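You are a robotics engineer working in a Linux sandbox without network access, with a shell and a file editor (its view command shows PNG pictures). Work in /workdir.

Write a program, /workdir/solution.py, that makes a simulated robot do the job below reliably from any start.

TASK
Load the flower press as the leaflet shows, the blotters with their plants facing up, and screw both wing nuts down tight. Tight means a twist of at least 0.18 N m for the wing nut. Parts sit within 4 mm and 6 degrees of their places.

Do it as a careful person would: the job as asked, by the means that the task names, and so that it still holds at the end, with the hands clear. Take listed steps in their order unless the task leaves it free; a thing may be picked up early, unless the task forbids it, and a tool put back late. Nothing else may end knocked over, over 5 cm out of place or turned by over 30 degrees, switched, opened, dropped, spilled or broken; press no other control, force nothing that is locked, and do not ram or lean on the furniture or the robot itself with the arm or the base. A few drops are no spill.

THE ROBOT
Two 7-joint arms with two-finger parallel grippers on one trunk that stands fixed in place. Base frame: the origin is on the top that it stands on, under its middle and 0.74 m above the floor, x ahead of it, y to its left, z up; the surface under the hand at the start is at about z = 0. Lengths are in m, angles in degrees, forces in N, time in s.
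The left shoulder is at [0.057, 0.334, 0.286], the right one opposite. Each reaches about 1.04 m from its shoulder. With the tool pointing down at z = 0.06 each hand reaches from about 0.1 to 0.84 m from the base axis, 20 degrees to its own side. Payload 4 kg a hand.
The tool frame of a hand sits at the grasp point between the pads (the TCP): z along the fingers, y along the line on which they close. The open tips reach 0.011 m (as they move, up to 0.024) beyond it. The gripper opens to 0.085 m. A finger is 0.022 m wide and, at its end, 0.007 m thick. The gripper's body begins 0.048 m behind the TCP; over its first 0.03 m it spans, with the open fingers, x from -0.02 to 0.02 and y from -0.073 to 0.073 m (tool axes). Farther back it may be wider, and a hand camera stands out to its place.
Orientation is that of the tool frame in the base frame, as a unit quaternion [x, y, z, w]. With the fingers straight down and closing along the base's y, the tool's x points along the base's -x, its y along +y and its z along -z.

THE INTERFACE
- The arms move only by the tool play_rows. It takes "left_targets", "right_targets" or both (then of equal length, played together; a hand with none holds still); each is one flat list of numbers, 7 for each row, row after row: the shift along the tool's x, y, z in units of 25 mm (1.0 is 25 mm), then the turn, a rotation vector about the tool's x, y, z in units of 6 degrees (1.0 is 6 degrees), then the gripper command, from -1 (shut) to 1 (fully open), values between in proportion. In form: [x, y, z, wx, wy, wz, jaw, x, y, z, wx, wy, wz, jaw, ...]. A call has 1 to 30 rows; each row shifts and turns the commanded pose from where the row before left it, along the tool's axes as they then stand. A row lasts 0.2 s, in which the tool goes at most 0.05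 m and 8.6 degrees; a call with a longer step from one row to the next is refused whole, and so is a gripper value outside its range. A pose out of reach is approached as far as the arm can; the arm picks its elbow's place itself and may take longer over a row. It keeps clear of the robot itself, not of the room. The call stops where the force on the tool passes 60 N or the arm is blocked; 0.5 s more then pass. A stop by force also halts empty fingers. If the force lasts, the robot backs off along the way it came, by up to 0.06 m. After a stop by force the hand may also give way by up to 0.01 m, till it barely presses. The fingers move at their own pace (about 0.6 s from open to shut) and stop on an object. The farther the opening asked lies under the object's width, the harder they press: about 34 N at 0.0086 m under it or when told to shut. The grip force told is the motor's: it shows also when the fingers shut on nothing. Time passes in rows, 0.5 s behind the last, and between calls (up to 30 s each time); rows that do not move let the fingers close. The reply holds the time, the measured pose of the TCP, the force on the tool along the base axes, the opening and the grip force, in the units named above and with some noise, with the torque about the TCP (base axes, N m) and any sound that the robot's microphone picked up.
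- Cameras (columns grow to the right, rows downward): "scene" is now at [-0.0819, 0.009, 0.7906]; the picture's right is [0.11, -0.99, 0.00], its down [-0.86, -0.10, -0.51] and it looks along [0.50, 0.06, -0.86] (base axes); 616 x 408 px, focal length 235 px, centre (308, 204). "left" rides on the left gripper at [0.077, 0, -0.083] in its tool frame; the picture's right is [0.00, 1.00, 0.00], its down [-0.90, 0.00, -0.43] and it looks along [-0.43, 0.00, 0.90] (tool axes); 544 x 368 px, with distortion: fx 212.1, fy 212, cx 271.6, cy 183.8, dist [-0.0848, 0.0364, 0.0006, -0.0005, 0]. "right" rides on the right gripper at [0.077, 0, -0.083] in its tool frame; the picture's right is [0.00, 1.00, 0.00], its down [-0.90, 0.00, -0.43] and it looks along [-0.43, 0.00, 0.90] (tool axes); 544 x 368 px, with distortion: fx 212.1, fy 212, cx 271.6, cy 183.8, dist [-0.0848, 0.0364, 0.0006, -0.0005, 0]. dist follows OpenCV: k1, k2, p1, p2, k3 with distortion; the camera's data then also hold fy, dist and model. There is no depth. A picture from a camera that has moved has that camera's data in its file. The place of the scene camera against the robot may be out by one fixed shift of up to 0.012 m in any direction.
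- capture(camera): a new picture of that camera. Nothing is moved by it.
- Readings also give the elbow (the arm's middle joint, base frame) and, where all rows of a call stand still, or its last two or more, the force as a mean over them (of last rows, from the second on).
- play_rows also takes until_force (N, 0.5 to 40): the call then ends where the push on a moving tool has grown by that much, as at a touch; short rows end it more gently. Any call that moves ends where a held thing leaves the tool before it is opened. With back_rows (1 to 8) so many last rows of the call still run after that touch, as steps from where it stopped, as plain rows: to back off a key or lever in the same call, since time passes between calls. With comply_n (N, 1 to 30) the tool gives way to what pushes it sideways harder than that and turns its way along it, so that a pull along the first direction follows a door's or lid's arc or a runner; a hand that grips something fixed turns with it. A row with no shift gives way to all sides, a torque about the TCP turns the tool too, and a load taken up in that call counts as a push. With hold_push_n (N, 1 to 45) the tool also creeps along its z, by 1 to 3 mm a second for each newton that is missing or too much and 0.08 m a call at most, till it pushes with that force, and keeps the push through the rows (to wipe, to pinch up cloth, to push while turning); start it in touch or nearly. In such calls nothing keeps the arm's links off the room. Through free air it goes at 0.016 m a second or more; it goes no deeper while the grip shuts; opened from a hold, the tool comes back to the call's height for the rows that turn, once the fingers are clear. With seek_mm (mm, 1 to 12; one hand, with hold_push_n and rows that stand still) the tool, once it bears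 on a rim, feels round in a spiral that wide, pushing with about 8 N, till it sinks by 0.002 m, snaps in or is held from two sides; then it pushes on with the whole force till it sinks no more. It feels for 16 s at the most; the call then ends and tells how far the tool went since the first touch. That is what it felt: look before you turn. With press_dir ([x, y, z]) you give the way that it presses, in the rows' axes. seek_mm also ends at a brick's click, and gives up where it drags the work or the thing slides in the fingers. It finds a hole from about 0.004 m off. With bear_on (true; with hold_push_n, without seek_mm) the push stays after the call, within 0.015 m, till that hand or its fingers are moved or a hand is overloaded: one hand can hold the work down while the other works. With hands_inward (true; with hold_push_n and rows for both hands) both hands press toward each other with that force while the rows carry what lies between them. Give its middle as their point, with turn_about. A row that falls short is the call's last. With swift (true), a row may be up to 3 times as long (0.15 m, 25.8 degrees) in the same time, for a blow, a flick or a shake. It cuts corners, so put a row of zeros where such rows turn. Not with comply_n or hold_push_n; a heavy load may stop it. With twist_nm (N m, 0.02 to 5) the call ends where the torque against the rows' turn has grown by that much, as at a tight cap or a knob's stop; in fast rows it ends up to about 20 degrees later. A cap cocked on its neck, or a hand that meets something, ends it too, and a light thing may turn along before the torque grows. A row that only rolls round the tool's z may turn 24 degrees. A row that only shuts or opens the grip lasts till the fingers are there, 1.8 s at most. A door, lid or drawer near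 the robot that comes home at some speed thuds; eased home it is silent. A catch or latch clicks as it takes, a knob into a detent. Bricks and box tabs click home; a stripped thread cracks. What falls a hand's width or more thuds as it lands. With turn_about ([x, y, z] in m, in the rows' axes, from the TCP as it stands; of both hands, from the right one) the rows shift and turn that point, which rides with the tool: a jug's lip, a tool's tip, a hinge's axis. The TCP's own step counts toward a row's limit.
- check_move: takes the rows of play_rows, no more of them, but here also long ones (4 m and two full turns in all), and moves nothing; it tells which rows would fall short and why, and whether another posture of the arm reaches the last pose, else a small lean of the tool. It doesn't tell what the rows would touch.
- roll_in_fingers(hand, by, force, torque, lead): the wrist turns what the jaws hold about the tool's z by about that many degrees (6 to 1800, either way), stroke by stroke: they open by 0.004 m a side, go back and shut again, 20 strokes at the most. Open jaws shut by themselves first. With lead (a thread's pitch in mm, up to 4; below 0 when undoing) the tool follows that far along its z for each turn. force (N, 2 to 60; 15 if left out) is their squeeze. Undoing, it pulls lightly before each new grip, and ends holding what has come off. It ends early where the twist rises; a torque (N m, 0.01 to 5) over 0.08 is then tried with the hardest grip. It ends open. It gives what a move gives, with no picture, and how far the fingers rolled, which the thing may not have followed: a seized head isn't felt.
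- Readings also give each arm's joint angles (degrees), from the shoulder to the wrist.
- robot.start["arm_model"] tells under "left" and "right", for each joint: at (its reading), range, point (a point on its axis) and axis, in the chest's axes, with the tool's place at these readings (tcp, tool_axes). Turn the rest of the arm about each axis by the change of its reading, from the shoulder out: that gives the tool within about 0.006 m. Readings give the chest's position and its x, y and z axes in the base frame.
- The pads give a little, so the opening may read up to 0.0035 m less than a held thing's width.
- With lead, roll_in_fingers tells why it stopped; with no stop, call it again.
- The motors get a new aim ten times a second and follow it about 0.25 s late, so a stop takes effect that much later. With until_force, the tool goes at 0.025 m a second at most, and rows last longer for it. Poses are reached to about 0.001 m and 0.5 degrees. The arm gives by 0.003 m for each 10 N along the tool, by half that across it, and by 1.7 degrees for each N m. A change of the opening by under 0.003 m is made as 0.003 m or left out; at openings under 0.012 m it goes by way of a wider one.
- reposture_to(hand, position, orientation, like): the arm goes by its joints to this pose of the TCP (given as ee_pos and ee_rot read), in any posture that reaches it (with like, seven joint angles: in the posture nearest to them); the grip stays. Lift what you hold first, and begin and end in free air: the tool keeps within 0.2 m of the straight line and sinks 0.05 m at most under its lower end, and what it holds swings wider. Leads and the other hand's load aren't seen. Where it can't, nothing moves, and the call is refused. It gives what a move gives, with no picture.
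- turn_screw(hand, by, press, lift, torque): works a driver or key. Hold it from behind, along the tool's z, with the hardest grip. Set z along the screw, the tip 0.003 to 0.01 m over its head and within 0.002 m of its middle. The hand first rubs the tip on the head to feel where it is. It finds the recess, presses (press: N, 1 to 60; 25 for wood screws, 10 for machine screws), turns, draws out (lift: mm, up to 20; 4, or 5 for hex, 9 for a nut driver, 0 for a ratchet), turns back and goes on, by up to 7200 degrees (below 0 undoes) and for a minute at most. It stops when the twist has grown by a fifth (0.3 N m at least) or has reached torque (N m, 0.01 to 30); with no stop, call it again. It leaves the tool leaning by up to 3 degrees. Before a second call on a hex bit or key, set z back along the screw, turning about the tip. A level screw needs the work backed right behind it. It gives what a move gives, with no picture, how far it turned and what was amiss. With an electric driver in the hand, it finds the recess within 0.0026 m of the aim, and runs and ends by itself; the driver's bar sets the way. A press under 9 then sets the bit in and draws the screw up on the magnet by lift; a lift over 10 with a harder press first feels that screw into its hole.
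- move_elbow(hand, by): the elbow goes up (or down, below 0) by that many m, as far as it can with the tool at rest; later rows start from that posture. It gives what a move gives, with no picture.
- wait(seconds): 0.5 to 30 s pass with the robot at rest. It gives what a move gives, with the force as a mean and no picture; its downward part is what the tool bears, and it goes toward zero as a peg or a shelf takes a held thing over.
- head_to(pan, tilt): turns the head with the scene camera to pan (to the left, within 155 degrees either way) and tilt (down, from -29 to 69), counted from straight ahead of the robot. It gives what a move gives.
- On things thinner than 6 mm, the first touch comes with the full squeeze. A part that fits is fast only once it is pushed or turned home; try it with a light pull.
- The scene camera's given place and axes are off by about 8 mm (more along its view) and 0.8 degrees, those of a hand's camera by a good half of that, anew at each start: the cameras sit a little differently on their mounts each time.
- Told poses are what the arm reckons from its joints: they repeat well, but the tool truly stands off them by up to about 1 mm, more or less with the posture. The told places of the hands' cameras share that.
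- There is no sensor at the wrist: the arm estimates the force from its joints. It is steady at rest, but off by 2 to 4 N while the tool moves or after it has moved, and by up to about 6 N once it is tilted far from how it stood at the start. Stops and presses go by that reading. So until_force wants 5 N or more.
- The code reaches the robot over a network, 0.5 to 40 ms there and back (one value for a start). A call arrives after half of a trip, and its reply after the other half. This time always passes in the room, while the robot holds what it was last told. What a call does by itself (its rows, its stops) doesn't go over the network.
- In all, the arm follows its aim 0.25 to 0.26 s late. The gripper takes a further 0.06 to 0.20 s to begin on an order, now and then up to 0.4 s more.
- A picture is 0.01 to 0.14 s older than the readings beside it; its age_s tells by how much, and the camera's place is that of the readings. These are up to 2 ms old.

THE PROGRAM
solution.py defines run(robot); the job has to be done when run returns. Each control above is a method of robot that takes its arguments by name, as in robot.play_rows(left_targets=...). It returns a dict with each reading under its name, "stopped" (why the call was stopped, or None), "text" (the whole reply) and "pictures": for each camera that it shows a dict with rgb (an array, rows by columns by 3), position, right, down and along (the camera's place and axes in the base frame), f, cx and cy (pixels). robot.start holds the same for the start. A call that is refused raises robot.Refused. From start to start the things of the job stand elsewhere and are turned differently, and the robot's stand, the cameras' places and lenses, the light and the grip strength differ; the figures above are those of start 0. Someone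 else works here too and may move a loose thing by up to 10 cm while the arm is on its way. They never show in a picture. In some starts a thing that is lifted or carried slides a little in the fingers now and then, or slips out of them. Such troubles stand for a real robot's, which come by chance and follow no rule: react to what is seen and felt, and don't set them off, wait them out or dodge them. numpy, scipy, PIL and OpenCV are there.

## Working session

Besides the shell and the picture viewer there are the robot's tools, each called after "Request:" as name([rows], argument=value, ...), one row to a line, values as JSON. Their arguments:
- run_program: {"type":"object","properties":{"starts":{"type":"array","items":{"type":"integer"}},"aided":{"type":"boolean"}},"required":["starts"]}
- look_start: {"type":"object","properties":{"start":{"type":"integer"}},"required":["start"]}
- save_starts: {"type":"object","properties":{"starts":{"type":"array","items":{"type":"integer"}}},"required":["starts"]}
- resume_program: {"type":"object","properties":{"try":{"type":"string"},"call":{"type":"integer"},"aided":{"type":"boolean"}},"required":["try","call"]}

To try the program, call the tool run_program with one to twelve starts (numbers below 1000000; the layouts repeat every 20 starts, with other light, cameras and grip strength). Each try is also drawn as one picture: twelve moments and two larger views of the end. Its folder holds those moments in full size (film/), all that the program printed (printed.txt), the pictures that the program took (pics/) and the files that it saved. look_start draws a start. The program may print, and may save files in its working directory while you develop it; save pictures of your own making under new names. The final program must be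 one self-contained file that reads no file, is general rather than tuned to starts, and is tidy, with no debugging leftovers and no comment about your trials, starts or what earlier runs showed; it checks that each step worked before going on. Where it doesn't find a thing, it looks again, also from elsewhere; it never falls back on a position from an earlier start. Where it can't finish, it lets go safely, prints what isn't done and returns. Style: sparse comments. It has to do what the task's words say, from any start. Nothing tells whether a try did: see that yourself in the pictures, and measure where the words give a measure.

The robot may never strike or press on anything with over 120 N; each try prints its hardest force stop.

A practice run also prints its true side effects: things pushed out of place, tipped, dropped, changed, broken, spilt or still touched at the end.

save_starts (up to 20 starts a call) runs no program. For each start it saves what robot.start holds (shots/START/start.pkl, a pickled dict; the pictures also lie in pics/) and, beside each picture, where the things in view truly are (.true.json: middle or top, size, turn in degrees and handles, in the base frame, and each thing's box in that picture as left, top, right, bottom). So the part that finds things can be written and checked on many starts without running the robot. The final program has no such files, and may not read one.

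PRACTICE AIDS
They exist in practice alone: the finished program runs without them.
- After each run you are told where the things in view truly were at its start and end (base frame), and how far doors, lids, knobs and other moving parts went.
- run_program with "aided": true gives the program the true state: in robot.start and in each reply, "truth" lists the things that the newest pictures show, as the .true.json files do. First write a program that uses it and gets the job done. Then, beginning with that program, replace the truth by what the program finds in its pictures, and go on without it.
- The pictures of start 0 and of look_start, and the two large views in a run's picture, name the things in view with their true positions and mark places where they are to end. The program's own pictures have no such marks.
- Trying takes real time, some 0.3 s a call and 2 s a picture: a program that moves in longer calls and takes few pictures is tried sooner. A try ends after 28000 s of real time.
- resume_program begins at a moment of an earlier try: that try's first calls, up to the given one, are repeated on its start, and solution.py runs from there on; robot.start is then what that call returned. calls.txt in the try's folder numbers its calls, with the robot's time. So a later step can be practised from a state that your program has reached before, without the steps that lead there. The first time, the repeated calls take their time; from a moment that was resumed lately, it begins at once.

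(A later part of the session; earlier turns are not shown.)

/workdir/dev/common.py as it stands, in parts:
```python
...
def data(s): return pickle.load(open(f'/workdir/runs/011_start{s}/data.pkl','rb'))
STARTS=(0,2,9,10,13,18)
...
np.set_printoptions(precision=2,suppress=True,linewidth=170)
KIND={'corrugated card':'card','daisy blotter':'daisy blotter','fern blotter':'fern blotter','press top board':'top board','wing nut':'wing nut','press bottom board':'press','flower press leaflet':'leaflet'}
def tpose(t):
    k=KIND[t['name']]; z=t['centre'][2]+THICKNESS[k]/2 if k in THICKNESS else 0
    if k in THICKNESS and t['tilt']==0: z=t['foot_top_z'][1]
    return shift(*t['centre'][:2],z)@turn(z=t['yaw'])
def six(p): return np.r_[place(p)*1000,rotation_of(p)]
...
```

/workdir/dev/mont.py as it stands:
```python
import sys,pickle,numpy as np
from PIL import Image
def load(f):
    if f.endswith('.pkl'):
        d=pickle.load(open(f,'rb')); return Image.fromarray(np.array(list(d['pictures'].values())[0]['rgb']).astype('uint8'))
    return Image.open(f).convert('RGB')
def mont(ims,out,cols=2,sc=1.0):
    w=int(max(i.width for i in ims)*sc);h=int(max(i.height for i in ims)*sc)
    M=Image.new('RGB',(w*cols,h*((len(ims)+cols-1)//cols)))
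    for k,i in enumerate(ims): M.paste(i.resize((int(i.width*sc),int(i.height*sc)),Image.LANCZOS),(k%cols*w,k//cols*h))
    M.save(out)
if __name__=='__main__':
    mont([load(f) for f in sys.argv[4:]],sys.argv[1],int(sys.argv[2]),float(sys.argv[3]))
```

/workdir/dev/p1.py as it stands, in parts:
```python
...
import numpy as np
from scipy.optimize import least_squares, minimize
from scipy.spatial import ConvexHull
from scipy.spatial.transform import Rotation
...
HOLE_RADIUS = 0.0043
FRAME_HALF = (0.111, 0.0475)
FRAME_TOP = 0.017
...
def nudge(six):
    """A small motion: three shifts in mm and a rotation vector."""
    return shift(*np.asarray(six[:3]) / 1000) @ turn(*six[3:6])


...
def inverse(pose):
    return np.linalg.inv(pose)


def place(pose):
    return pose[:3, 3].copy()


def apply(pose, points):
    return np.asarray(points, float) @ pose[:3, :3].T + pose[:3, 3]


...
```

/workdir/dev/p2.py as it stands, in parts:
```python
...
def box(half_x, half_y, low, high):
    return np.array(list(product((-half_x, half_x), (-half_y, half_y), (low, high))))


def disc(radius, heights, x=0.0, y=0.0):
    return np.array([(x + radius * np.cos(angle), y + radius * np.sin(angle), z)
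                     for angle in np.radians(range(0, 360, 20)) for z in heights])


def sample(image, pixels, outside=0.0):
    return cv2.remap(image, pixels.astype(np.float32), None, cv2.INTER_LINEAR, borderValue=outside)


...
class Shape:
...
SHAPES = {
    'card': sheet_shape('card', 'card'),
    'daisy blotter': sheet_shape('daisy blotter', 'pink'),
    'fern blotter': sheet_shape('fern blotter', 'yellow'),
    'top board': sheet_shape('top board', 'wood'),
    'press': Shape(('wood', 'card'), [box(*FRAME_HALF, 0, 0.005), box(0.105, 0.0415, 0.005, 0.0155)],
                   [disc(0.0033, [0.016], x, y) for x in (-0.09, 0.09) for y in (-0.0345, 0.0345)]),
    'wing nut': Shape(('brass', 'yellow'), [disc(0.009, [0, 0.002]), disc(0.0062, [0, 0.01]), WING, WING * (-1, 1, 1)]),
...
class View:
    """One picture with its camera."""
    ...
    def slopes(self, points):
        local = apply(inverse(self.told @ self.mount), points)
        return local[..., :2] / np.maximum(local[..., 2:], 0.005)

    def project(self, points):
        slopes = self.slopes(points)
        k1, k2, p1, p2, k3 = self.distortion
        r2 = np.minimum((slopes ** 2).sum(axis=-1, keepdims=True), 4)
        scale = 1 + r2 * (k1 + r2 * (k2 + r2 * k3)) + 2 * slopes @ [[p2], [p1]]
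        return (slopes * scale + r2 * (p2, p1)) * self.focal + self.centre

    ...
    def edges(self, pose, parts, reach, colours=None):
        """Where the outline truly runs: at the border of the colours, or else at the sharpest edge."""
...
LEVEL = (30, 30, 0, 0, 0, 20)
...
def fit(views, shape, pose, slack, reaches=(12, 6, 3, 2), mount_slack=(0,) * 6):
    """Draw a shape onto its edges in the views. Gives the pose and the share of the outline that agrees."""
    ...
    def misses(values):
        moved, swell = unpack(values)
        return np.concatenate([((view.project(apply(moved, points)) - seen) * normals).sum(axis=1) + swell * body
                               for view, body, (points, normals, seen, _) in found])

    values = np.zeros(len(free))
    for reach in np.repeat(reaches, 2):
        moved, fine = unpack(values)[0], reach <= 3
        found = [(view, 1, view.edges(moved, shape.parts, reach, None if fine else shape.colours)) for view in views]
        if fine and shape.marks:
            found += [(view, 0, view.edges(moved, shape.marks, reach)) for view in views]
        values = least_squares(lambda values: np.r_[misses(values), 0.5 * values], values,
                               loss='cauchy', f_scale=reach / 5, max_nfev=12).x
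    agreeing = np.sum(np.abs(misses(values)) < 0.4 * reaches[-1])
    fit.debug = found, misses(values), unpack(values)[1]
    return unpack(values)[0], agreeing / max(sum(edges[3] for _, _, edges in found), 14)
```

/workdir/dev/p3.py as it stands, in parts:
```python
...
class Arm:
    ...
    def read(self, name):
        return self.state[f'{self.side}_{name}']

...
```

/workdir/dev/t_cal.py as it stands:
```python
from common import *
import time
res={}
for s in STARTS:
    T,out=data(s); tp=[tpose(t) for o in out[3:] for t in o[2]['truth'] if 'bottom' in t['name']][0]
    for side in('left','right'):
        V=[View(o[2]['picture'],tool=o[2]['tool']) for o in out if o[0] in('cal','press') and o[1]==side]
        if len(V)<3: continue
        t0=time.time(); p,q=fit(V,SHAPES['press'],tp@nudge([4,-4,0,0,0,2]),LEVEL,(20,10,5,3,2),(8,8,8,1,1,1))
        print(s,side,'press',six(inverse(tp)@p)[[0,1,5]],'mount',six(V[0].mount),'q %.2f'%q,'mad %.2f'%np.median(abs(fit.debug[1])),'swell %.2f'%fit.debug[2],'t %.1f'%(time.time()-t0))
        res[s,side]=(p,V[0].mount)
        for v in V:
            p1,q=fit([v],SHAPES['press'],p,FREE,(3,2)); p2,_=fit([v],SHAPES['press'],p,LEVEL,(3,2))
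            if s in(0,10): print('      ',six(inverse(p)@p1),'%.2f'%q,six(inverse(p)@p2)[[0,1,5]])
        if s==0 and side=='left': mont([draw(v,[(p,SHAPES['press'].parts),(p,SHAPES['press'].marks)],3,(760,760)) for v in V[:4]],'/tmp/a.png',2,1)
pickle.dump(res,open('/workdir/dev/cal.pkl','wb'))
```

View /tmp/b.png

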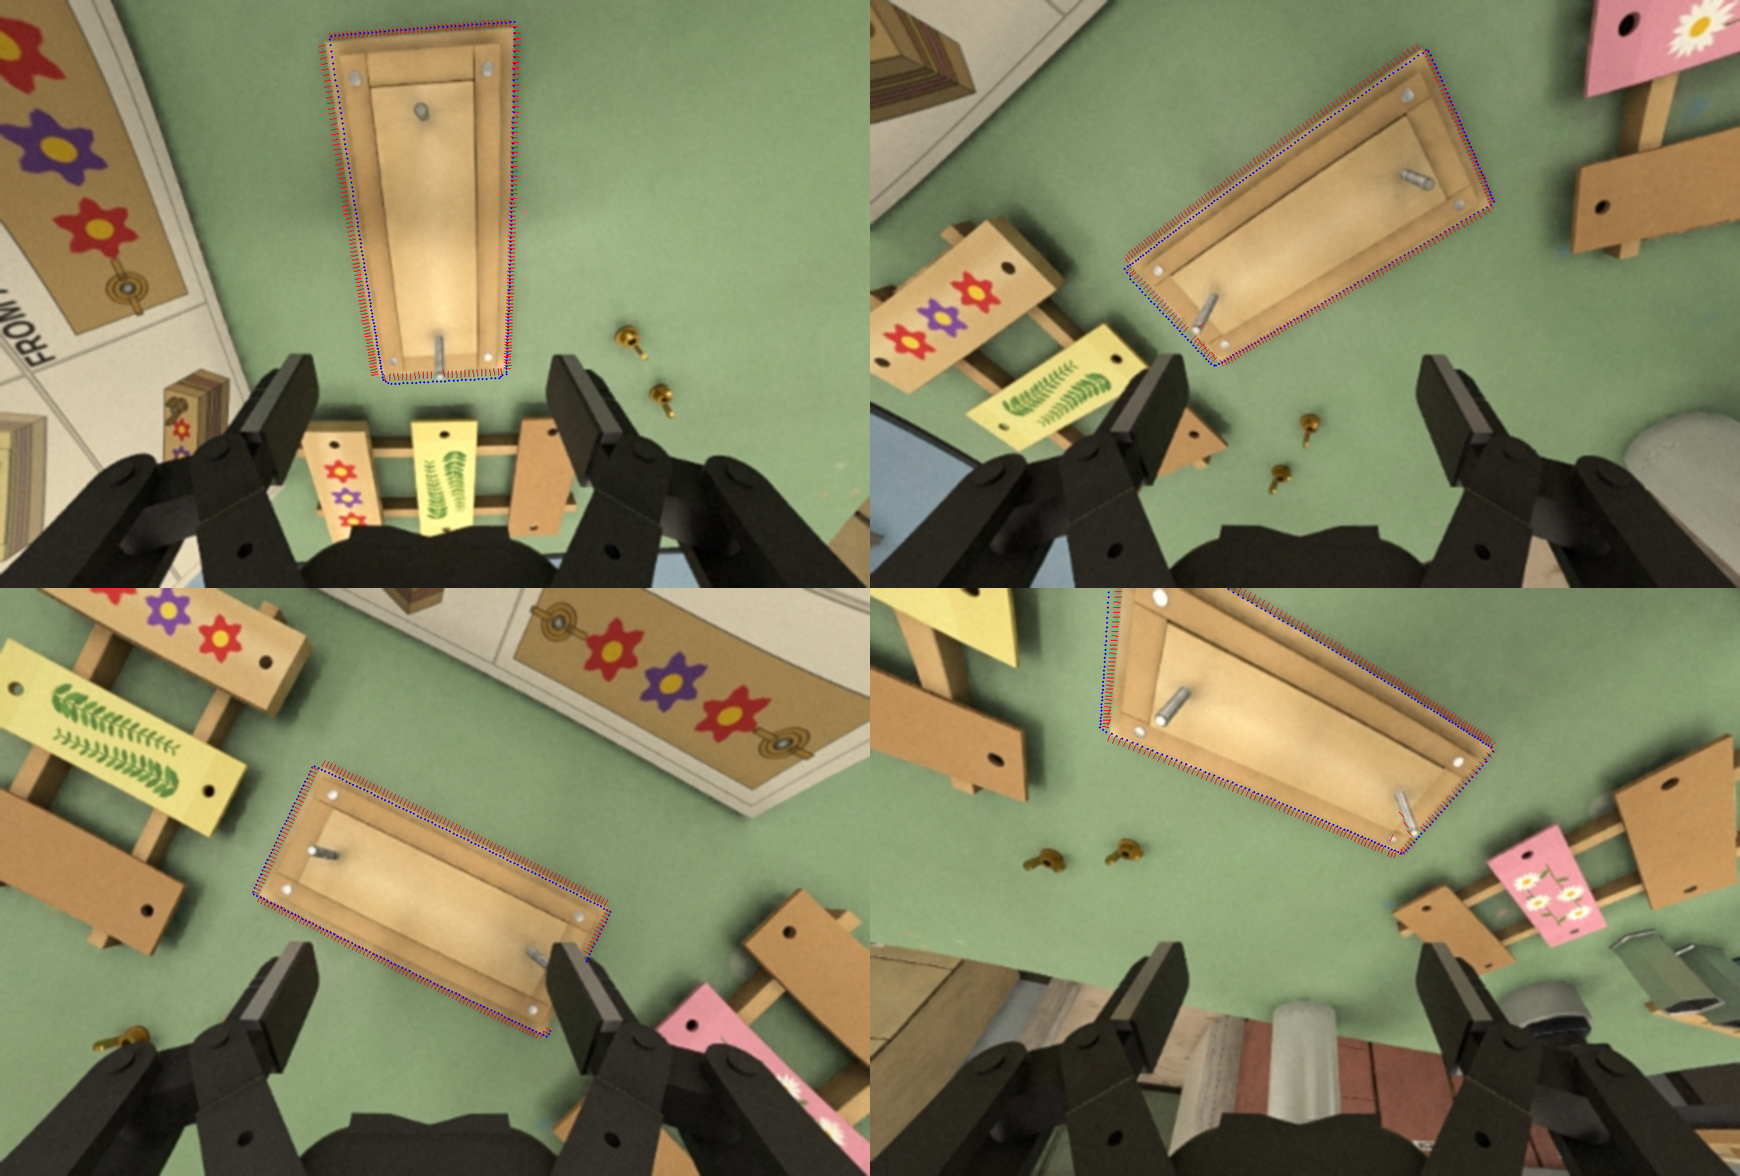

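```bash
cd /workdir/dev && python3 - <<'EOF'
s=open('p2.py').read()
a=s.index("        values = least_squares("); b=s.index("    agreeing =")
s=s[:a]+'''        miss = misses(values)
        slope = np.array([misses(values + step) - miss for step in np.eye(len(free)) / 1000]) * 1000
        change, prior = np.zeros(len(free)), np.eye(len(free)) * reach / 2
        for _ in range(8):
            weighted = slope / (1 + ((miss + change @ slope) * 5 / reach) ** 2)
            change = -np.linalg.solve(weighted @ slope.T + prior, weighted @ miss + prior @ values)
        values += change
'''+s[b:]
open('p2.py','w').write(s)
s=open('p1.py').read()
s=s.replace("from scipy.optimize import least_squares, minimize\n","")
open('p1.py','w').write(s)
EOF
python3 t_cal.py
```

```text
0 left press [ 5.89  0.66 -0.58] mount [ 2.52  1.04 -1.52  0.17 -0.48  0.35] q 0.69 mad 0.32 swell 1.11 t 1.7
       [ 2.52 -0.06  5.28  0.27 -0.73 -0.03] 0.65 [ 0.07 -0.21 -0.24]
       [ 0.23  0.63  1.38 -5.38 -0.41  0.02] 0.67 [1.26 0.23 0.12]
       [1.57 0.55 6.01 0.11 0.21 0.1 ] 0.77 [-0.39  0.14  0.11]
       [ 0.8   0.94  3.45 -1.04 -0.27  0.14] 0.76 [ 0.24 -0.03  0.06]
       [ 0.75  0.25  5.79 -0.04 -0.08 -0.  ] 0.70 [-0.02  0.15  0.  ]
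       [ 0.58 -0.87  4.2   0.32 -0.12 -0.09] 0.71 [-0.14 -0.15 -0.05]
       [-0.05  0.03  4.53 -0.27  0.12 -0.03] 0.73 [-0.37  0.09 -0.12]
0 right press [ 4.91 -1.43  0.53] mount [-0.77 -4.59  5.29  0.05  0.45 -0.32] q 0.67 mad 0.22 swell 0.84 t 1.3
       [ 0.18  0.51  2.02 -1.95 -0.36  0.11] 0.73 [ 0.28 -0.02  0.02]
       [-0.42 -0.14  4.23  0.26 -0.04 -0.12] 0.71 [-1.44 -0.04 -0.12]
       [ 0.84 -0.68  2.77  0.57 -0.02 -0.04] 0.73 [ 0.15 -0.01  0.  ]
       [ 1.   -0.55  1.54  3.09 -0.15  0.01] 0.67 [ 1.2  -0.03  0.02]
       [-0.13 -0.06  2.96  0.74  0.02  0.01] 0.73 [-0.25 -0.01  0.04]
2 left press [-6.37 -0.53  0.86] mount [-1.16 -1.39  7.5  -0.57  0.99 -0.7 ] q 0.68 mad 0.25 swell 0.55 t 1.7
2 right press [ 4.71  1.83 -0.72] mount [ 1.25 -0.23  7.4  -0.48  0.12  0.41] q 0.71 mad 0.26 swell 1.15 t 1.7
9 left press [ 2.71  1.24 -0.09] mount [-0.57 -4.05 14.11  0.53  0.08  0.23] q 0.66 mad 0.23 swell 1.37 t 1.7
9 right press [ 1.45  0.24 -0.18] mount [ 2.55 -1.88 -4.99 -0.58  0.39 -0.01] q 0.66 mad 0.29 swell 1.86 t 1.8
10 left press [ 1.86  1.51 -0.03] mount [ 0.   11.83 -7.1   0.87 -1.43  0.14] q 0.58 mad 0.54 swell 1.53 t 1.6
       [-0.9   2.25 -1.71  1.36 -0.85 -0.48] 0.83 [-0.74  2.38 -0.52]
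       [-0.27  1.66 -0.12  0.88  0.37 -0.43] 0.83 [-0.54  1.76 -0.42]
       [-1.02 -2.48 -1.37 -0.23  1.08 -0.67] 0.81 [-1.44 -2.14 -0.23]
       [-1.18 -2.46 -2.21 -1.43  1.01 -0.5 ] 0.83 [-1.3  -2.59 -0.53]
       [ 0.09 -1.62  5.52  8.42 -0.19 -0.44] 0.69 [-1.45 -2.09 -0.49]
       [-0.07 -1.9  -2.87 -1.48  1.83 -0.55] 0.84 [-0.35 -2.04 -0.56]
13 left press [ 5.76  1.38 -0.33] mount [ 1.73 -1.07 11.11  0.4  -0.35  0.28] q 0.67 mad 0.23 swell 1.29 t 1.8
13 right press [ 2.73 -0.26  0.05] mount [-2.02  1.02  3.61 -0.38  0.48 -0.04] q 0.63 mad 0.21 swell 1.87 t 1.7
18 left press [-3.64  0.44  0.58] mount [ 3.22  2.3  11.75 -0.38  0.36 -0.83] q 0.69 mad 0.20 swell 0.85 t 1.8
18 right press [ 3.98 -0.36 -0.32] mount [ 0.72  0.86  0.03 -0.27 -0.2  -0.21] q 0.71 mad 0.24 swell 1.06 t 1.7
```

View /tmp/a.png

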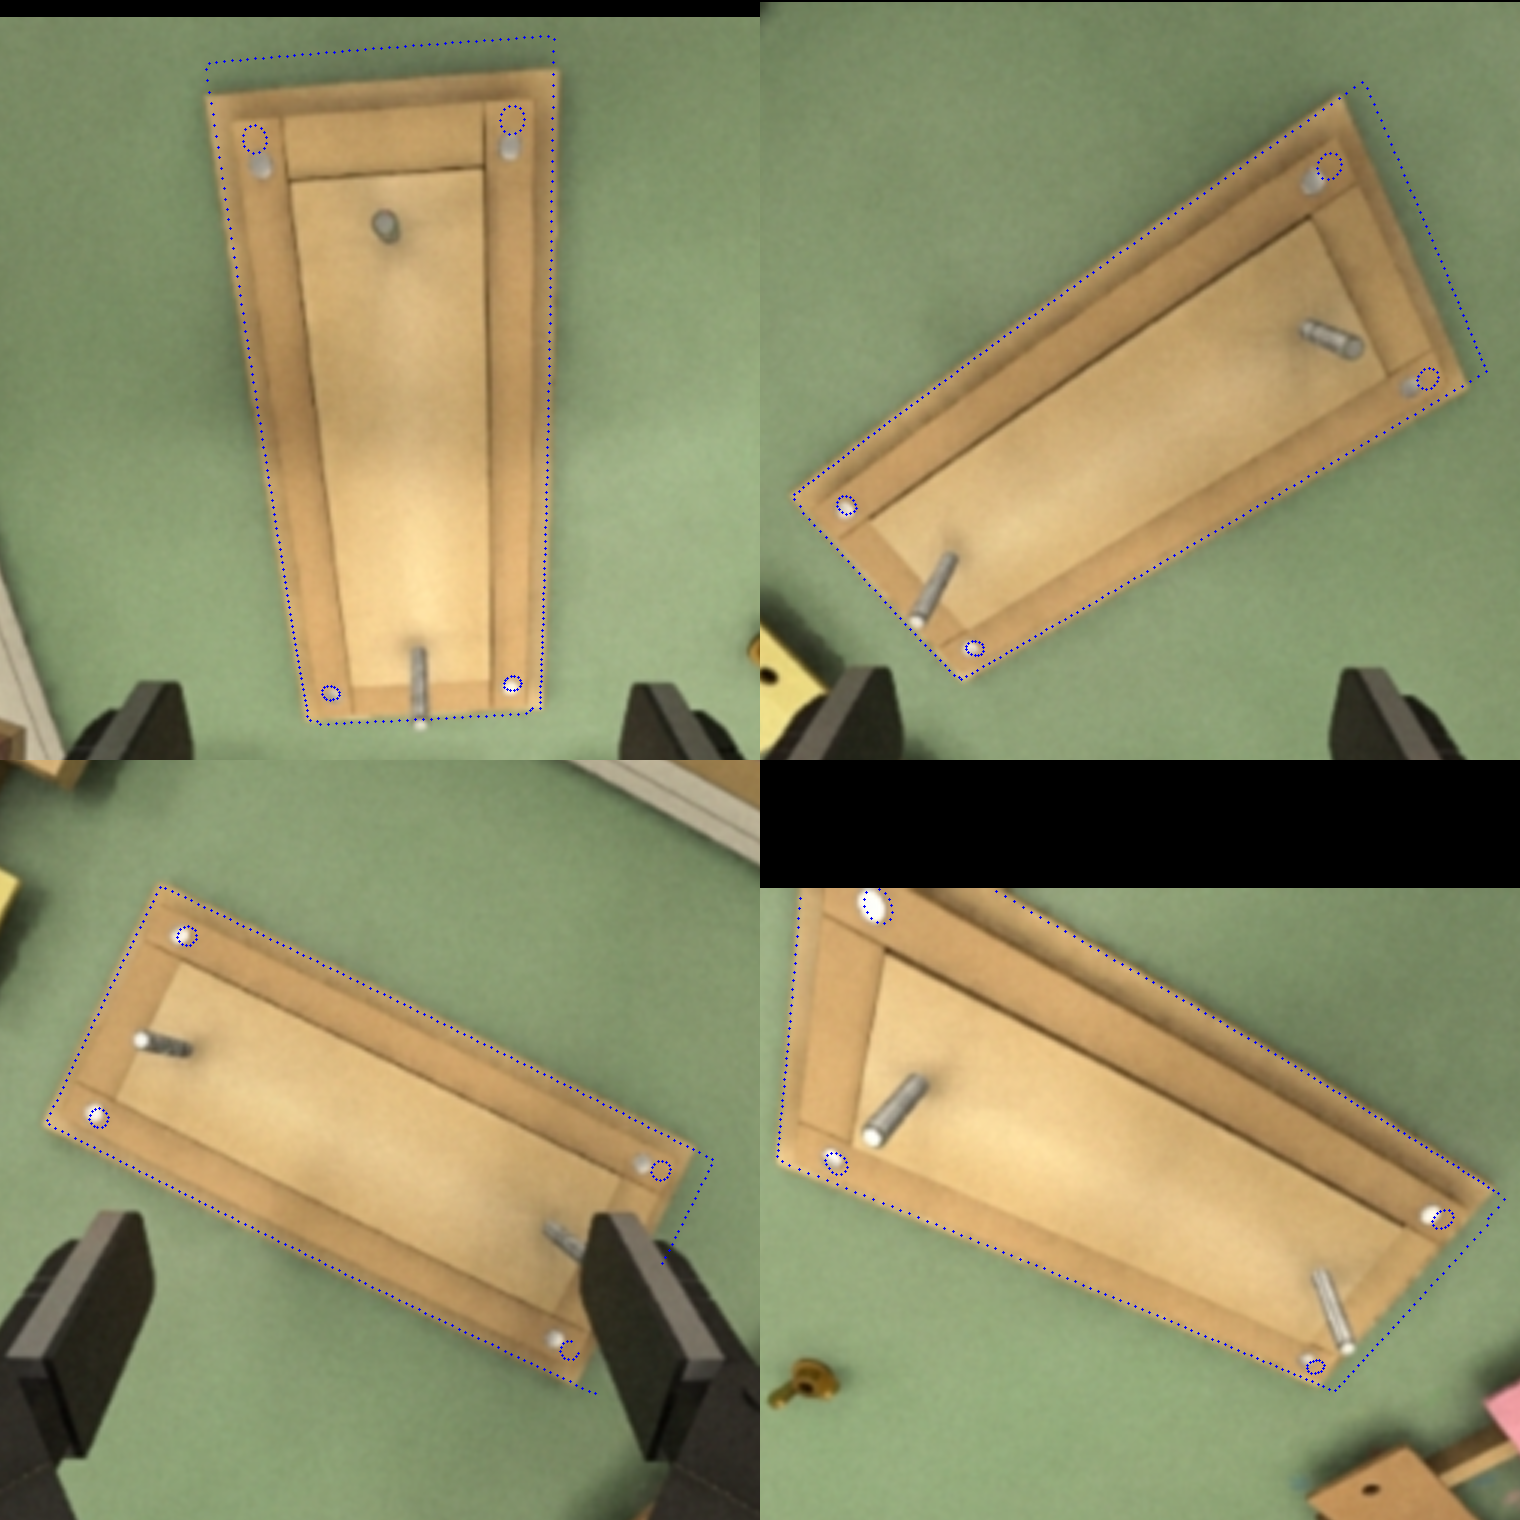

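```bash
cd /workdir/dev && cat > t_dims.py <<'EOF'
from common import *
def pshape(d):
    d=np.array(d)/1000
    return Shape(('wood','card'),[box(d[0],d[1],0,d[2]),box(d[3],d[4],.004,d[5])],[disc(d[9],[d[8]],x,y) for x in(-d[6],d[6]) for y in(-d[7],d[7])])
for s,side in ((0,'left'),(2,'left'),(2,'right'),(18,'left'),(18,'right'),(13,'left'),(9,'right')):
    T,out=data(s); tp=[tpose(t) for o in out[3:] for t in o[2]['truth'] if 'bottom' in t['name']][0]
    V=[View(o[2]['picture'],tool=o[2]['tool']) for o in out if o[1]==side]; VC=[v for v,o in zip(V,[o for o in out if o[1]==side]) if o[0] in('cal','press')]
    k='fern blotter' if side=='left' else 'daisy blotter'
    sp=[tpose(t) for t in T if t['name']==k][0]
    VS=[v for v in V if np.linalg.norm(place(v.told)-place(sp))<.36]
    p,q=fit(VS,SHAPES[k],sp,LEVEL,(10,5,3,2),(8,8,8,1,1,1)); m=VS[0].mount
    print(s,side,len(VS),'mount',six(m),'q %.2f swell %.2f'%(q,fit.debug[2]),six(inverse(sp)@p)[[0,1,5]])
    for v in V: v.mount=m
    d=np.array([106,47.5,5,100,41.5,15.5,86,34,16,3.2]); 
    def resid(d,p,reach,ref=None):
        sh=pshape(d); R=[]
        for v in VC:
            for parts in(sh.parts,sh.marks):
                pts,n,seen,_=v.edges(p,parts,reach); R.append((v,parts is sh.parts,seen))
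        return R
    def dist(x,R):
        sh=pshape(x[:10]); p=tp@nudge([x[10],x[11],0,0,0,x[12]]); o=[]
        for v,body,seen in R:
            if not len(seen): continue
            K=np.array([[v.focal[0],0,v.centre[0]],[0,v.focal[1],v.centre[1]],[0,0,1]]); f=cv2.undistortPoints(seen[:,None],K,v.distortion)[:,0]*v.focal
            H=[ConvexHull(v.slopes(apply(p,part))*v.focal).equations for part in(sh.parts if body else sh.marks)]
            o.append(np.min([(f@h[:,:2].T+h[:,2]).max(1) for h in H],0))
        return np.concatenate(o)
    x=np.r_[d,0,0,0]
    for reach in(4,3,3,2,2):
        R=resid(x[:10],tp@nudge([x[10],x[11],0,0,0,x[12]]),reach); r=dist(x,R); J=np.array([dist(x+e*.01,R)-r for e in np.eye(13)])*100; c=np.zeros(13)
        for _ in range(10):
            W=J/(1+((r+c@J)*5/reach)**2); c=-np.linalg.solve(W@J.T+np.eye(13)*.5,W@r)
        x+=c
    print('     ',x,'mad %.2f'%np.median(abs(r)))
EOF
python3 t_dims.py
```

```text
0 left 12 mount [ 0.94  0.35 -4.97 -0.08  0.   -0.06] q 0.89 swell -0.41 [1.61 0.75 0.02]
      [106.79  49.58   4.68 103.37  42.24  13.65  87.23  34.42  14.17   2.99  -0.91   0.69  -0.04] mad 0.18
2 left 9 mount [-0.99  0.13  1.86 -0.39  0.75  0.16] q 0.90 swell -0.40 [-1.86 -0.26  0.08]
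      [107.59  49.51   4.47 102.93  42.47  12.99  87.15  34.23  13.3    2.08   0.85  -0.34   0.01] mad 0.23
2 right 6 mount [-0.98  1.55  0.93 -0.12  0.81 -0.37] q 0.91 swell -0.25 [ 3.83  1.25 -0.13]
      [104.36  46.91   3.17 102.46  41.74  13.58  85.53  34.68  14.01   4.17   0.14  -1.8    0.2 ] mad 0.50
18 left 5 mount [ 2.83  1.74  7.19 -0.69  0.37 -0.46] q 0.90 swell -0.50 [ 0.82 -0.32  0.13]
      [106.6   49.5    4.8  104.4   42.38   8.48  86.75  34.21  15.2    2.82  -1.63   0.56   0.22] mad 0.28
18 right 6 mount [ 0.82  2.13 -2.74 -0.01 -0.2  -0.51] q 0.92 swell -0.44 [ 0.26 -0.11 -0.3 ]
      [109.02  49.4    4.58 101.91  40.87  11.91  89.69  34.24  14.07   3.01  -0.35  -0.38  -0.02] mad 0.18
13 left 8 mount [ 1.49 -1.05  8.53  0.19 -0.05  0.54] q 0.93 swell -0.29 [ 2.26  1.75 -0.7 ]
      [104.97  48.51   8.9  103.32  42.14  14.64  85.89  34.07  16.18   3.07  -1.26   1.84  -0.48] mad 0.65
9 right 5 mount [ 5.53 -1.19  0.08  0.05 -0.21 -0.41] q 0.92 swell -0.42 [ 0.89 -0.34  0.04]
      [109.55  49.63   4.11 105.97  42.07   8.09  89.91  34.41  14.15   2.92   0.08   0.25   0.03] mad 0.18
```

```bash
cd /workdir/dev && cat > /tmp/s.py <<'EOF'
import sys; sys.path.insert(0,'/workdir/dev')
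from common import *
ims=[]
for s in STARTS:
    T,out=data(s)
    print(s,{(t['name'],tuple(t['size'])) for t in T if t['name'] in KIND})
    tp=[tpose(t) for o in out[3:] for t in o[2]['truth'] if 'bottom' in t['name']][0]
    for o in out:
        if o[0]!='press': continue
        v=View(o[2]['picture'],tool=o[2]['tool'])
        x,y=np.meshgrid(np.arange(-360,361)/3000,np.arange(-165,166)/3000)
        im=sample(v.rgb,v.project(apply(tp,np.dstack([x,y,0*x+.015])))).astype('uint8')
        for k in range(0,721,30): im[::4,k]=(0,0,255)
        ims.append(Image.fromarray(im))
mont(ims,'/tmp/b.png',2,1)
EOF
python3 /tmp/s.py
```

```text
0 {('press bottom board', (0.17, 0.054, 0.054)), ('wing nut', (0.033, 0.018, 0.018)), ('flower press leaflet', (0.42, 0.193, 0.265)), ('fern blotter', (0.17, 0.054, 0.003)), ('corrugated card', (0.17, 0.054, 0.004)), ('press top board', (0.17, 0.054, 0.012)), ('daisy blotter', (0.17, 0.054, 0.003))}
2 {('press bottom board', (0.17, 0.054, 0.054)), ('wing nut', (0.033, 0.018, 0.018)), ('flower press leaflet', (0.42, 0.193, 0.265)), ('fern blotter', (0.17, 0.054, 0.003)), ('corrugated card', (0.17, 0.054, 0.004)), ('press top board', (0.17, 0.054, 0.012)), ('daisy blotter', (0.17, 0.054, 0.003))}
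9 {('press bottom board', (0.17, 0.054, 0.054)), ('wing nut', (0.033, 0.018, 0.018)), ('flower press leaflet', (0.42, 0.193, 0.265)), ('fern blotter', (0.17, 0.054, 0.003)), ('corrugated card', (0.17, 0.054, 0.004)), ('press top board', (0.17, 0.054, 0.012)), ('daisy blotter', (0.17, 0.054, 0.003))}
10 {('press bottom board', (0.17, 0.054, 0.054)), ('wing nut', (0.033, 0.018, 0.018)), ('flower press leaflet', (0.42, 0.193, 0.265)), ('fern blotter', (0.17, 0.054, 0.003)), ('corrugated card', (0.17, 0.054, 0.004)), ('press top board', (0.17, 0.054, 0.012)), ('daisy blotter', (0.17, 0.054, 0.003))}
13 {('press bottom board', (0.17, 0.054, 0.054)), ('wing nut', (0.033, 0.018, 0.018)), ('flower press leaflet', (0.42, 0.193, 0.265)), ('fern blotter', (0.17, 0.054, 0.003)), ('corrugated card', (0.17, 0.054, 0.004)), ('press top board', (0.17, 0.054, 0.012)), ('daisy blotter', (0.17, 0.054, 0.003))}
18 {('press bottom board', (0.17, 0.054, 0.054)), ('wing nut', (0.033, 0.018, 0.018)), ('flower press leaflet', (0.42, 0.193, 0.265)), ('fern blotter', (0.17, 0.054, 0.003)), ('corrugated card', (0.17, 0.054, 0.004)), ('press top board', (0.17, 0.054, 0.012)), ('daisy blotter', (0.17, 0.054, 0.003))}
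```

View /tmp/b.png

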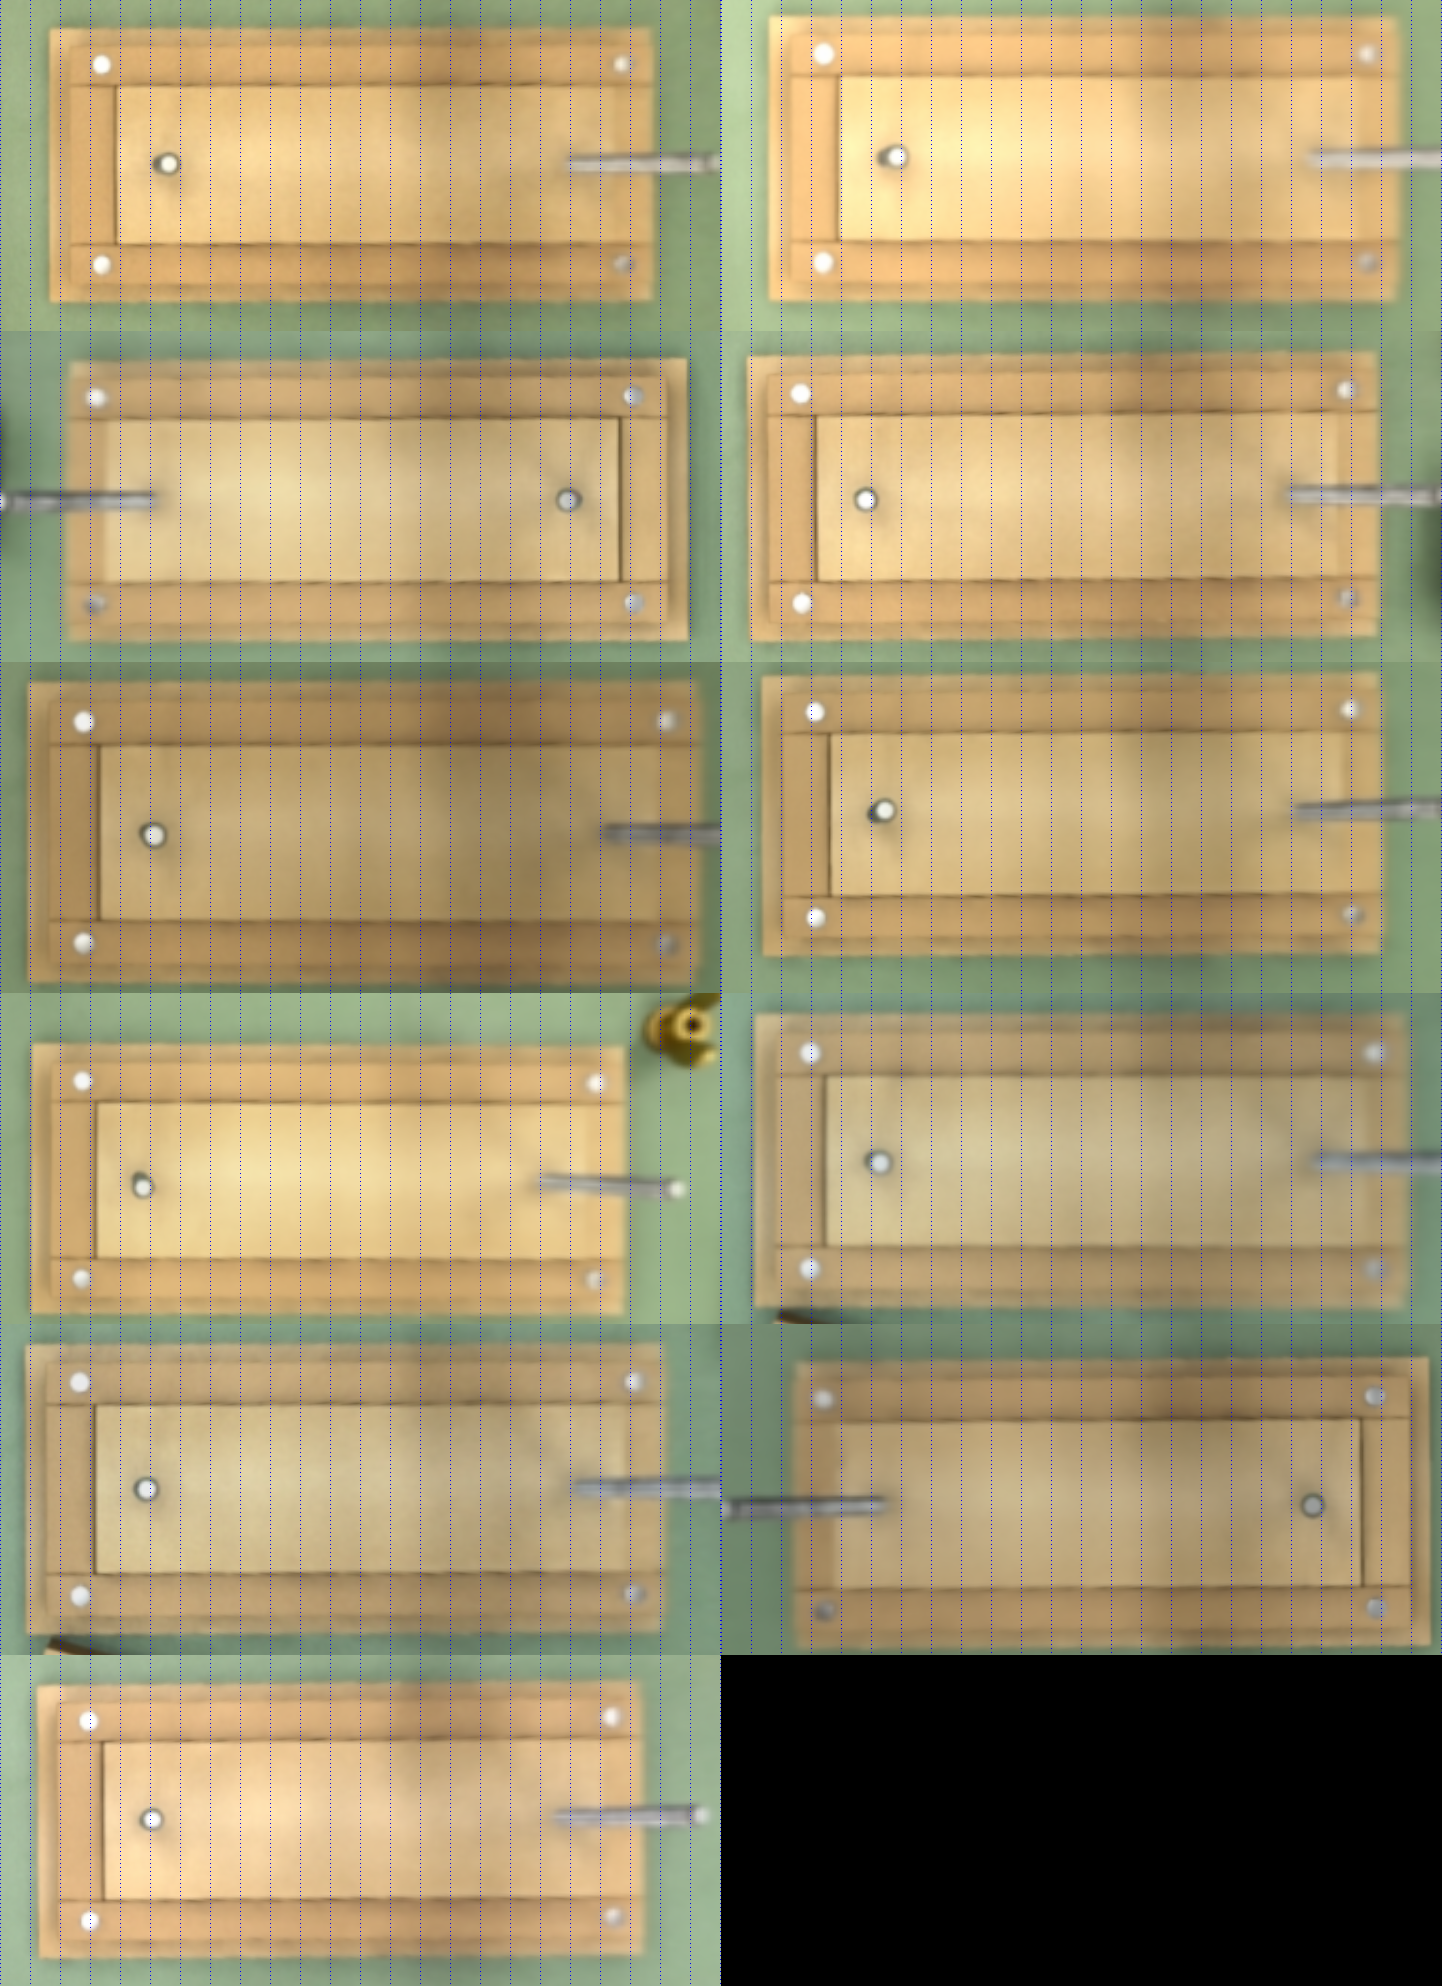

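```bash
cd /workdir/dev && cat > t_dims.py <<'EOF'
from common import *
def pshape(d):
    d=np.array(d)/1000
    return Shape(('wood','card'),[box(d[0],d[1],0,d[2]),box(d[3],d[4],.004,d[5])],[disc(d[9],[d[8]],x,y) for x in(-d[6],d[6]) for y in(-d[7],d[7])])
A=[]
for s,side in product(STARTS,('left','right')):
    T,out=data(s); tp=[tpose(t) for o in out[3:] for t in o[2]['truth'] if 'bottom' in t['name']][0]
    VC=[View(o[2]['picture'],tool=o[2]['tool']) for o in out if o[1]==side and o[0] in('cal','press')]
    if len(VC)<6: continue
    d=np.array([109.5,49.5,4.5,102,42,14,90,34.5,14.5,3]); 
    p,q=fit(VC,pshape(d),tp,LEVEL,(20,10,5),(8,8,8,1,1,1))
    def setm(x):
        for v in VC: v.mount=nudge(x[13:19])
        return tp@nudge([x[10],x[11],0,0,0,x[12]])
    def resid(x,reach):
        sh=pshape(x[:10]); R=[]; p=setm(x)
        for v in VC:
            for parts in(sh.parts,sh.marks):
                pts,n,seen,_=v.edges(p,parts,reach); R.append((v,parts is sh.parts,seen))
        return R
    def dist(x,R):
        sh=pshape(x[:10]); p=setm(x); o=[]
        for v,body,seen in R:
            if not len(seen): continue
            K=np.array([[v.focal[0],0,v.centre[0]],[0,v.focal[1],v.centre[1]],[0,0,1]]); f=cv2.undistortPoints(seen[:,None],K,v.distortion)[:,0]*v.focal
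            H=[ConvexHull(v.slopes(apply(p,part))*v.focal).equations for part in(sh.parts if body else sh.marks)]
            o.append(np.min([(f@h[:,:2].T+h[:,2]).max(1) for h in H],0))
        return np.concatenate(o)
    x=np.r_[d,six(inverse(tp)@p)[[0,1,5]],six(VC[0].mount)]
    for reach in(4,3,3,2,2):
        R=resid(x,reach); r=dist(x,R); J=np.array([dist(x+e*.01,R)-r for e in np.eye(19)])*100; c=np.zeros(19)
        for _ in range(10):
            W=J/(1+((r+c@J)*5/reach)**2); c=-np.linalg.solve(W@J.T+np.eye(19)*.2,W@r)
        x+=c
    print(s,side,x,'mad %.2f'%np.median(abs(r))); A.append(x)
print(np.median(A,0))
EOF
python3 t_dims.py
```

```text
0 left [110.7   50.15   2.59 103.48  42.01  10.5   90.88  34.81  12.65   3.     1.87   0.72  -0.07   1.97  -0.27  -5.51  -0.11  -0.25  -0.12] mad 0.14
2 left [110.11  49.92   3.75 102.    42.    12.53  90.35  34.6   13.97   3.02  -0.88  -0.37  -0.16   0.34   0.26   0.91  -0.35   0.42   0.21] mad 0.14
2 right [109.14  49.47   5.9  102.34  42.39  13.4   89.68  34.36  15.76   2.94   0.17   1.95  -0.    -0.11   1.77   3.37  -0.16   0.59  -0.19] mad 0.13
9 left [110.36  50.     3.95 102.59  41.32  12.43  90.61  34.69  13.77   2.97  -1.42   1.21   0.02  -1.45  -3.79  10.44   0.61   0.33   0.17] mad 0.15
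9 right [110.63  50.14   3.9  101.43  42.    13.41  90.79  34.79  14.02   2.95   0.16   0.2   -0.12   5.51  -0.93  -1.91   0.05  -0.24  -0.26] mad 0.16
10 left [109.91  49.85   4.74 101.48  42.16  13.52  90.16  34.56  14.98   2.96   0.84   1.35  -0.13  -6.01   7.    -5.93  -0.14  -0.19   0.33] mad 0.12
13 left [110.28  50.04   3.57 103.61  41.32  11.07  90.53  34.66  13.39   3.02   1.57   1.42  -0.04   0.76  -1.33   7.49   0.34  -0.05   0.09] mad 0.15
13 right [110.25  49.99   4.09 101.39  41.39  13.25  90.55  34.68  14.15   3.02   0.78  -0.29   0.09  -0.63  -0.18   5.63  -0.33   0.19  -0.13] mad 0.13
18 left [109.43  49.61   4.45 102.69  42.    11.97  89.8   34.39  14.59   3.     0.92   0.51  -0.11   3.66   3.56   7.23  -0.23   0.15  -0.17] mad 0.13
18 right [108.62  49.2    5.48 102.25  41.97  11.87  89.38  34.14  14.79   3.    -0.32  -0.35   0.14   0.62   2.67  -2.67   0.07  -0.11  -0.65] mad 0.17
[110.18  49.95   4.02 102.29  42.    12.48  90.44  34.63  14.09   3.     0.47   0.62  -0.06   0.48   0.04   2.14  -0.13   0.05  -0.13]
```

```bash
cd /workdir/dev && python3 - <<'EOF'
s=open('p2.py').read()
s=s.replace("box(0.105, 0.0415, 0.005, 0.0155)","box(0.102, 0.042, 0.005, 0.0135)").replace("disc(0.0033, [0.016], x, y)","disc(0.003, [0.0148], x, y)")
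open('p2.py','w').write(s)
s=open('p1.py').read()
s=s.replace("FRAME_HALF = (0.111, 0.0475)","FRAME_HALF = (0.11, 0.05)")
open('p1.py','w').write(s)
s=open('t_cal.py').read()
s=s.replace("        for v in V:\n","""        if len(V)==7:
            W=[View(o[2]['picture'],tool=o[2]['tool']) for o in out if o[0] in('cal','press') and o[1]==side]; W=[W[i] for i in(0,1,4,5)]
            p3,q=fit(W,SHAPES['press'],tp@nudge([4,-4,0,0,0,2]),LEVEL,(20,10,5,3,2),(8,8,8,1,1,1)); print('    4 views diff',six(inverse(p)@p3)[[0,1,5]],six(inverse(V[0].mount)@W[0].mount))
        for v in V:
""").replace("s in(0,10)","s in(0,2,10)")
open('t_cal.py','w').write(s)
EOF
python3 t_cal.py
```

```text
0 left press [ 1.85  0.71 -0.08] mount [ 2.02  0.55 -5.28 -0.04 -0.27 -0.13] q 0.96 mad 0.17 swell -0.43 t 2.0
    4 views diff [-0.01  0.    0.14] [-0.02 -0.51 -0.42 -0.15  0.04 -0.13]
       [-0.14  0.22 -0.78 -0.29 -0.15 -0.01] 0.97 [-0.11  0.17 -0.01]
       [ 0.01 -0.15 -0.4   0.36 -0.09  0.02] 0.99 [ 0.13 -0.07 -0.  ]
       [ 0.32 -0.28 -0.75  0.03  0.1   0.08] 0.99 [ 0.31 -0.21  0.08]
       [-0.13 -0.21 -0.87  0.52 -0.05 -0.03] 0.90 [-0.05  0.12 -0.04]
       [-0.06 -0.02 -1.19 -0.   -0.17  0.02] 0.96 [0.06 0.   0.01]
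       [-0.18  0.11 -0.94 -0.43 -0.17 -0.05] 0.93 [-0.04 -0.09 -0.04]
       [-0.02  0.08 -0.98 -0.22 -0.06  0.01] 0.96 [-0.04  0.06 -0.  ]
0 right press [ 0.46 -1.5   0.29] mount [ 0.33 -4.21 -0.47 -0.03  0.14 -0.17] q 0.96 mad 0.15 swell -0.18 t 1.3
       [ 0.08 -0.05 -0.06  0.09 -0.01  0.03] 0.93 [ 0.07 -0.03  0.03]
       [-0.09 -0.05  0.04 -0.01  0.22 -0.03] 0.97 [-0.27 -0.05 -0.03]
       [ 0.09  0.06 -0.09 -0.31 -0.04 -0.03] 0.96 [ 0.12  0.01 -0.02]
       [ 0.07 -0.   -0.04 -0.    0.14  0.05] 0.98 [-0.03 -0.01  0.03]
       [-0.01  0.05 -0.2  -0.   -0.15 -0.01] 0.96 [ 0.05  0.04 -0.01]
2 left press [-0.9  -0.37 -0.26] mount [ 0.49  0.83  0.78 -0.28  0.37  0.29] q 0.98 mad 0.16 swell -0.33 t 1.6
    4 views diff [-0.04 -0.05  0.06] [-0.22  0.02 -0.13  0.01  0.05 -0.04]
       [-0.23  0.1  -0.17 -0.15 -0.05  0.01] 0.97 [-0.19  0.04  0.01]
       [-0.11 -0.1  -0.5   0.14 -0.06 -0.03] 0.98 [-0.12 -0.11 -0.03]
       [-0.06 -0.01 -0.56  0.15  0.07  0.03] 0.99 [-0.09  0.01  0.05]
       [ 0.32  0.01 -0.24  0.82 -0.07 -0.06] 0.97 [ 0.3   0.17 -0.06]
       [-0.05 -0.14 -0.31  0.22 -0.    0.01] 0.97 [-0.05 -0.06  0.02]
       [ 0.04 -0.1  -0.52  0.02 -0.17  0.02] 0.98 [ 0.14 -0.06  0.01]
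       [ 0.07  0.04 -0.31 -0.05  0.11 -0.02] 0.98 [ 0.08  0.03 -0.03]
2 right press [ 0.18  1.96 -0.02] mount [-0.05  1.76  3.05 -0.11  0.57 -0.18] q 0.98 mad 0.16 swell -0.24 t 1.7
    4 views diff [-0.01 -0.03 -0.54] [ 0.48  0.23  0.24  0.07 -0.22  0.48]
       [-0.08 -0.04  0.02  0.25  0.06 -0.02] 0.97 [-0.12 -0.02 -0.02]
       [ 0.02 -0.09 -0.02  0.44 -0.06  0.06] 0.98 [ 0.08 -0.04  0.05]
       [-0.23  0.17  0.26  0.2  -0.09  0.03] 1.00 [-0.22  0.17  0.04]
       [-0.15 -0.09 -0.46  0.47 -0.03  0.05] 0.99 [-0.07  0.04  0.02]
       [-0.14 -0.02 -0.08  0.03 -0.21 -0.02] 0.99 [-0.03 -0.03 -0.02]
       [-0.06  0.02 -0.23  0.1  -0.16 -0.06] 0.98 [ 0.06 -0.03 -0.04]
       [ 0.14 -0.12 -0.24  0.43 -0.21 -0.03] 0.96 [ 0.22 -0.06 -0.02]
9 left press [-1.44  1.2   0.  ] mount [-1.39 -3.33 10.73  0.68  0.31  0.18] q 0.96 mad 0.15 swell -0.31 t 1.7
    4 views diff [-0.03  0.03 -0.02] [ 0.05 -0.14 -0.07 -0.06 -0.02  0.03]
9 right press [ 0.13  0.2  -0.13] mount [ 5.42 -0.56 -1.08  0.11 -0.23 -0.24] q 0.98 mad 0.17 swell -0.27 t 1.7
    4 views diff [ 0.06  0.07 -0.06] [-0.93  0.06  0.06  0.03  0.16  0.14]
10 left press [ 0.86  1.35 -0.12] mount [-5.98  7.16 -5.74 -0.09 -0.19  0.31] q 0.98 mad 0.15 swell -0.25 t 1.5
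       [-0.18 -0.06 -0.22  0.08 -0.05  0.  ] 0.97 [-0.17 -0.04 -0.  ]
       [ 0.04  0.07  0.07  0.47 -0.05  0.01] 0.98 [ 0.1   0.09 -0.01]
       [-0.05 -0.14 -0.31  0.53 -0.03  0.04] 0.96 [-0.   -0.02  0.01]
       [ 0.03  0.05 -0.25 -0.05 -0.03  0.01] 0.97 [0.05 0.04 0.01]
       [ 0.08 -0.06  0.14 -0.28  0.04  0.02] 0.99 [ 0.04 -0.05  0.01]
       [ 0.08  0.02 -0.27 -0.16  0.16 -0.02] 0.99 [ 0.03 -0.   -0.02]
13 left press [ 1.54  1.41 -0.01] mount [ 0.83 -0.78  7.36  0.4  -0.06  0.06] q 0.96 mad 0.17 swell -0.28 t 1.6
    4 views diff [-0.05  0.01  0.01] [-0.24 -0.32 -0.18 -0.1   0.07  0.02]
13 right press [ 0.78 -0.29  0.06] mount [-0.56  0.22  5.85 -0.27  0.17 -0.1 ] q 0.98 mad 0.16 swell -0.27 t 1.6
    4 views diff [ 0.   -0.02 -0.24] [ 0.42  0.34  0.19  0.1  -0.14  0.21]
18 left press [ 0.85  0.52 -0.24] mount [ 3.92  4.04  6.43 -0.16  0.06 -0.06] q 0.97 mad 0.16 swell -0.33 t 1.6
    4 views diff [ 0.04 -0.01 -0.16] [-0.19  0.02 -0.29 -0.03  0.    0.19]
18 right press [-0.32 -0.35  0.22] mount [ 0.43  3.14 -4.21  0.15 -0.05 -0.72] q 0.97 mad 0.18 swell -0.33 t 1.6
    4 views diff [-0.08 -0.06 -0.34] [ 1.24 -0.11  0.11 -0.01 -0.32  0.23]
```

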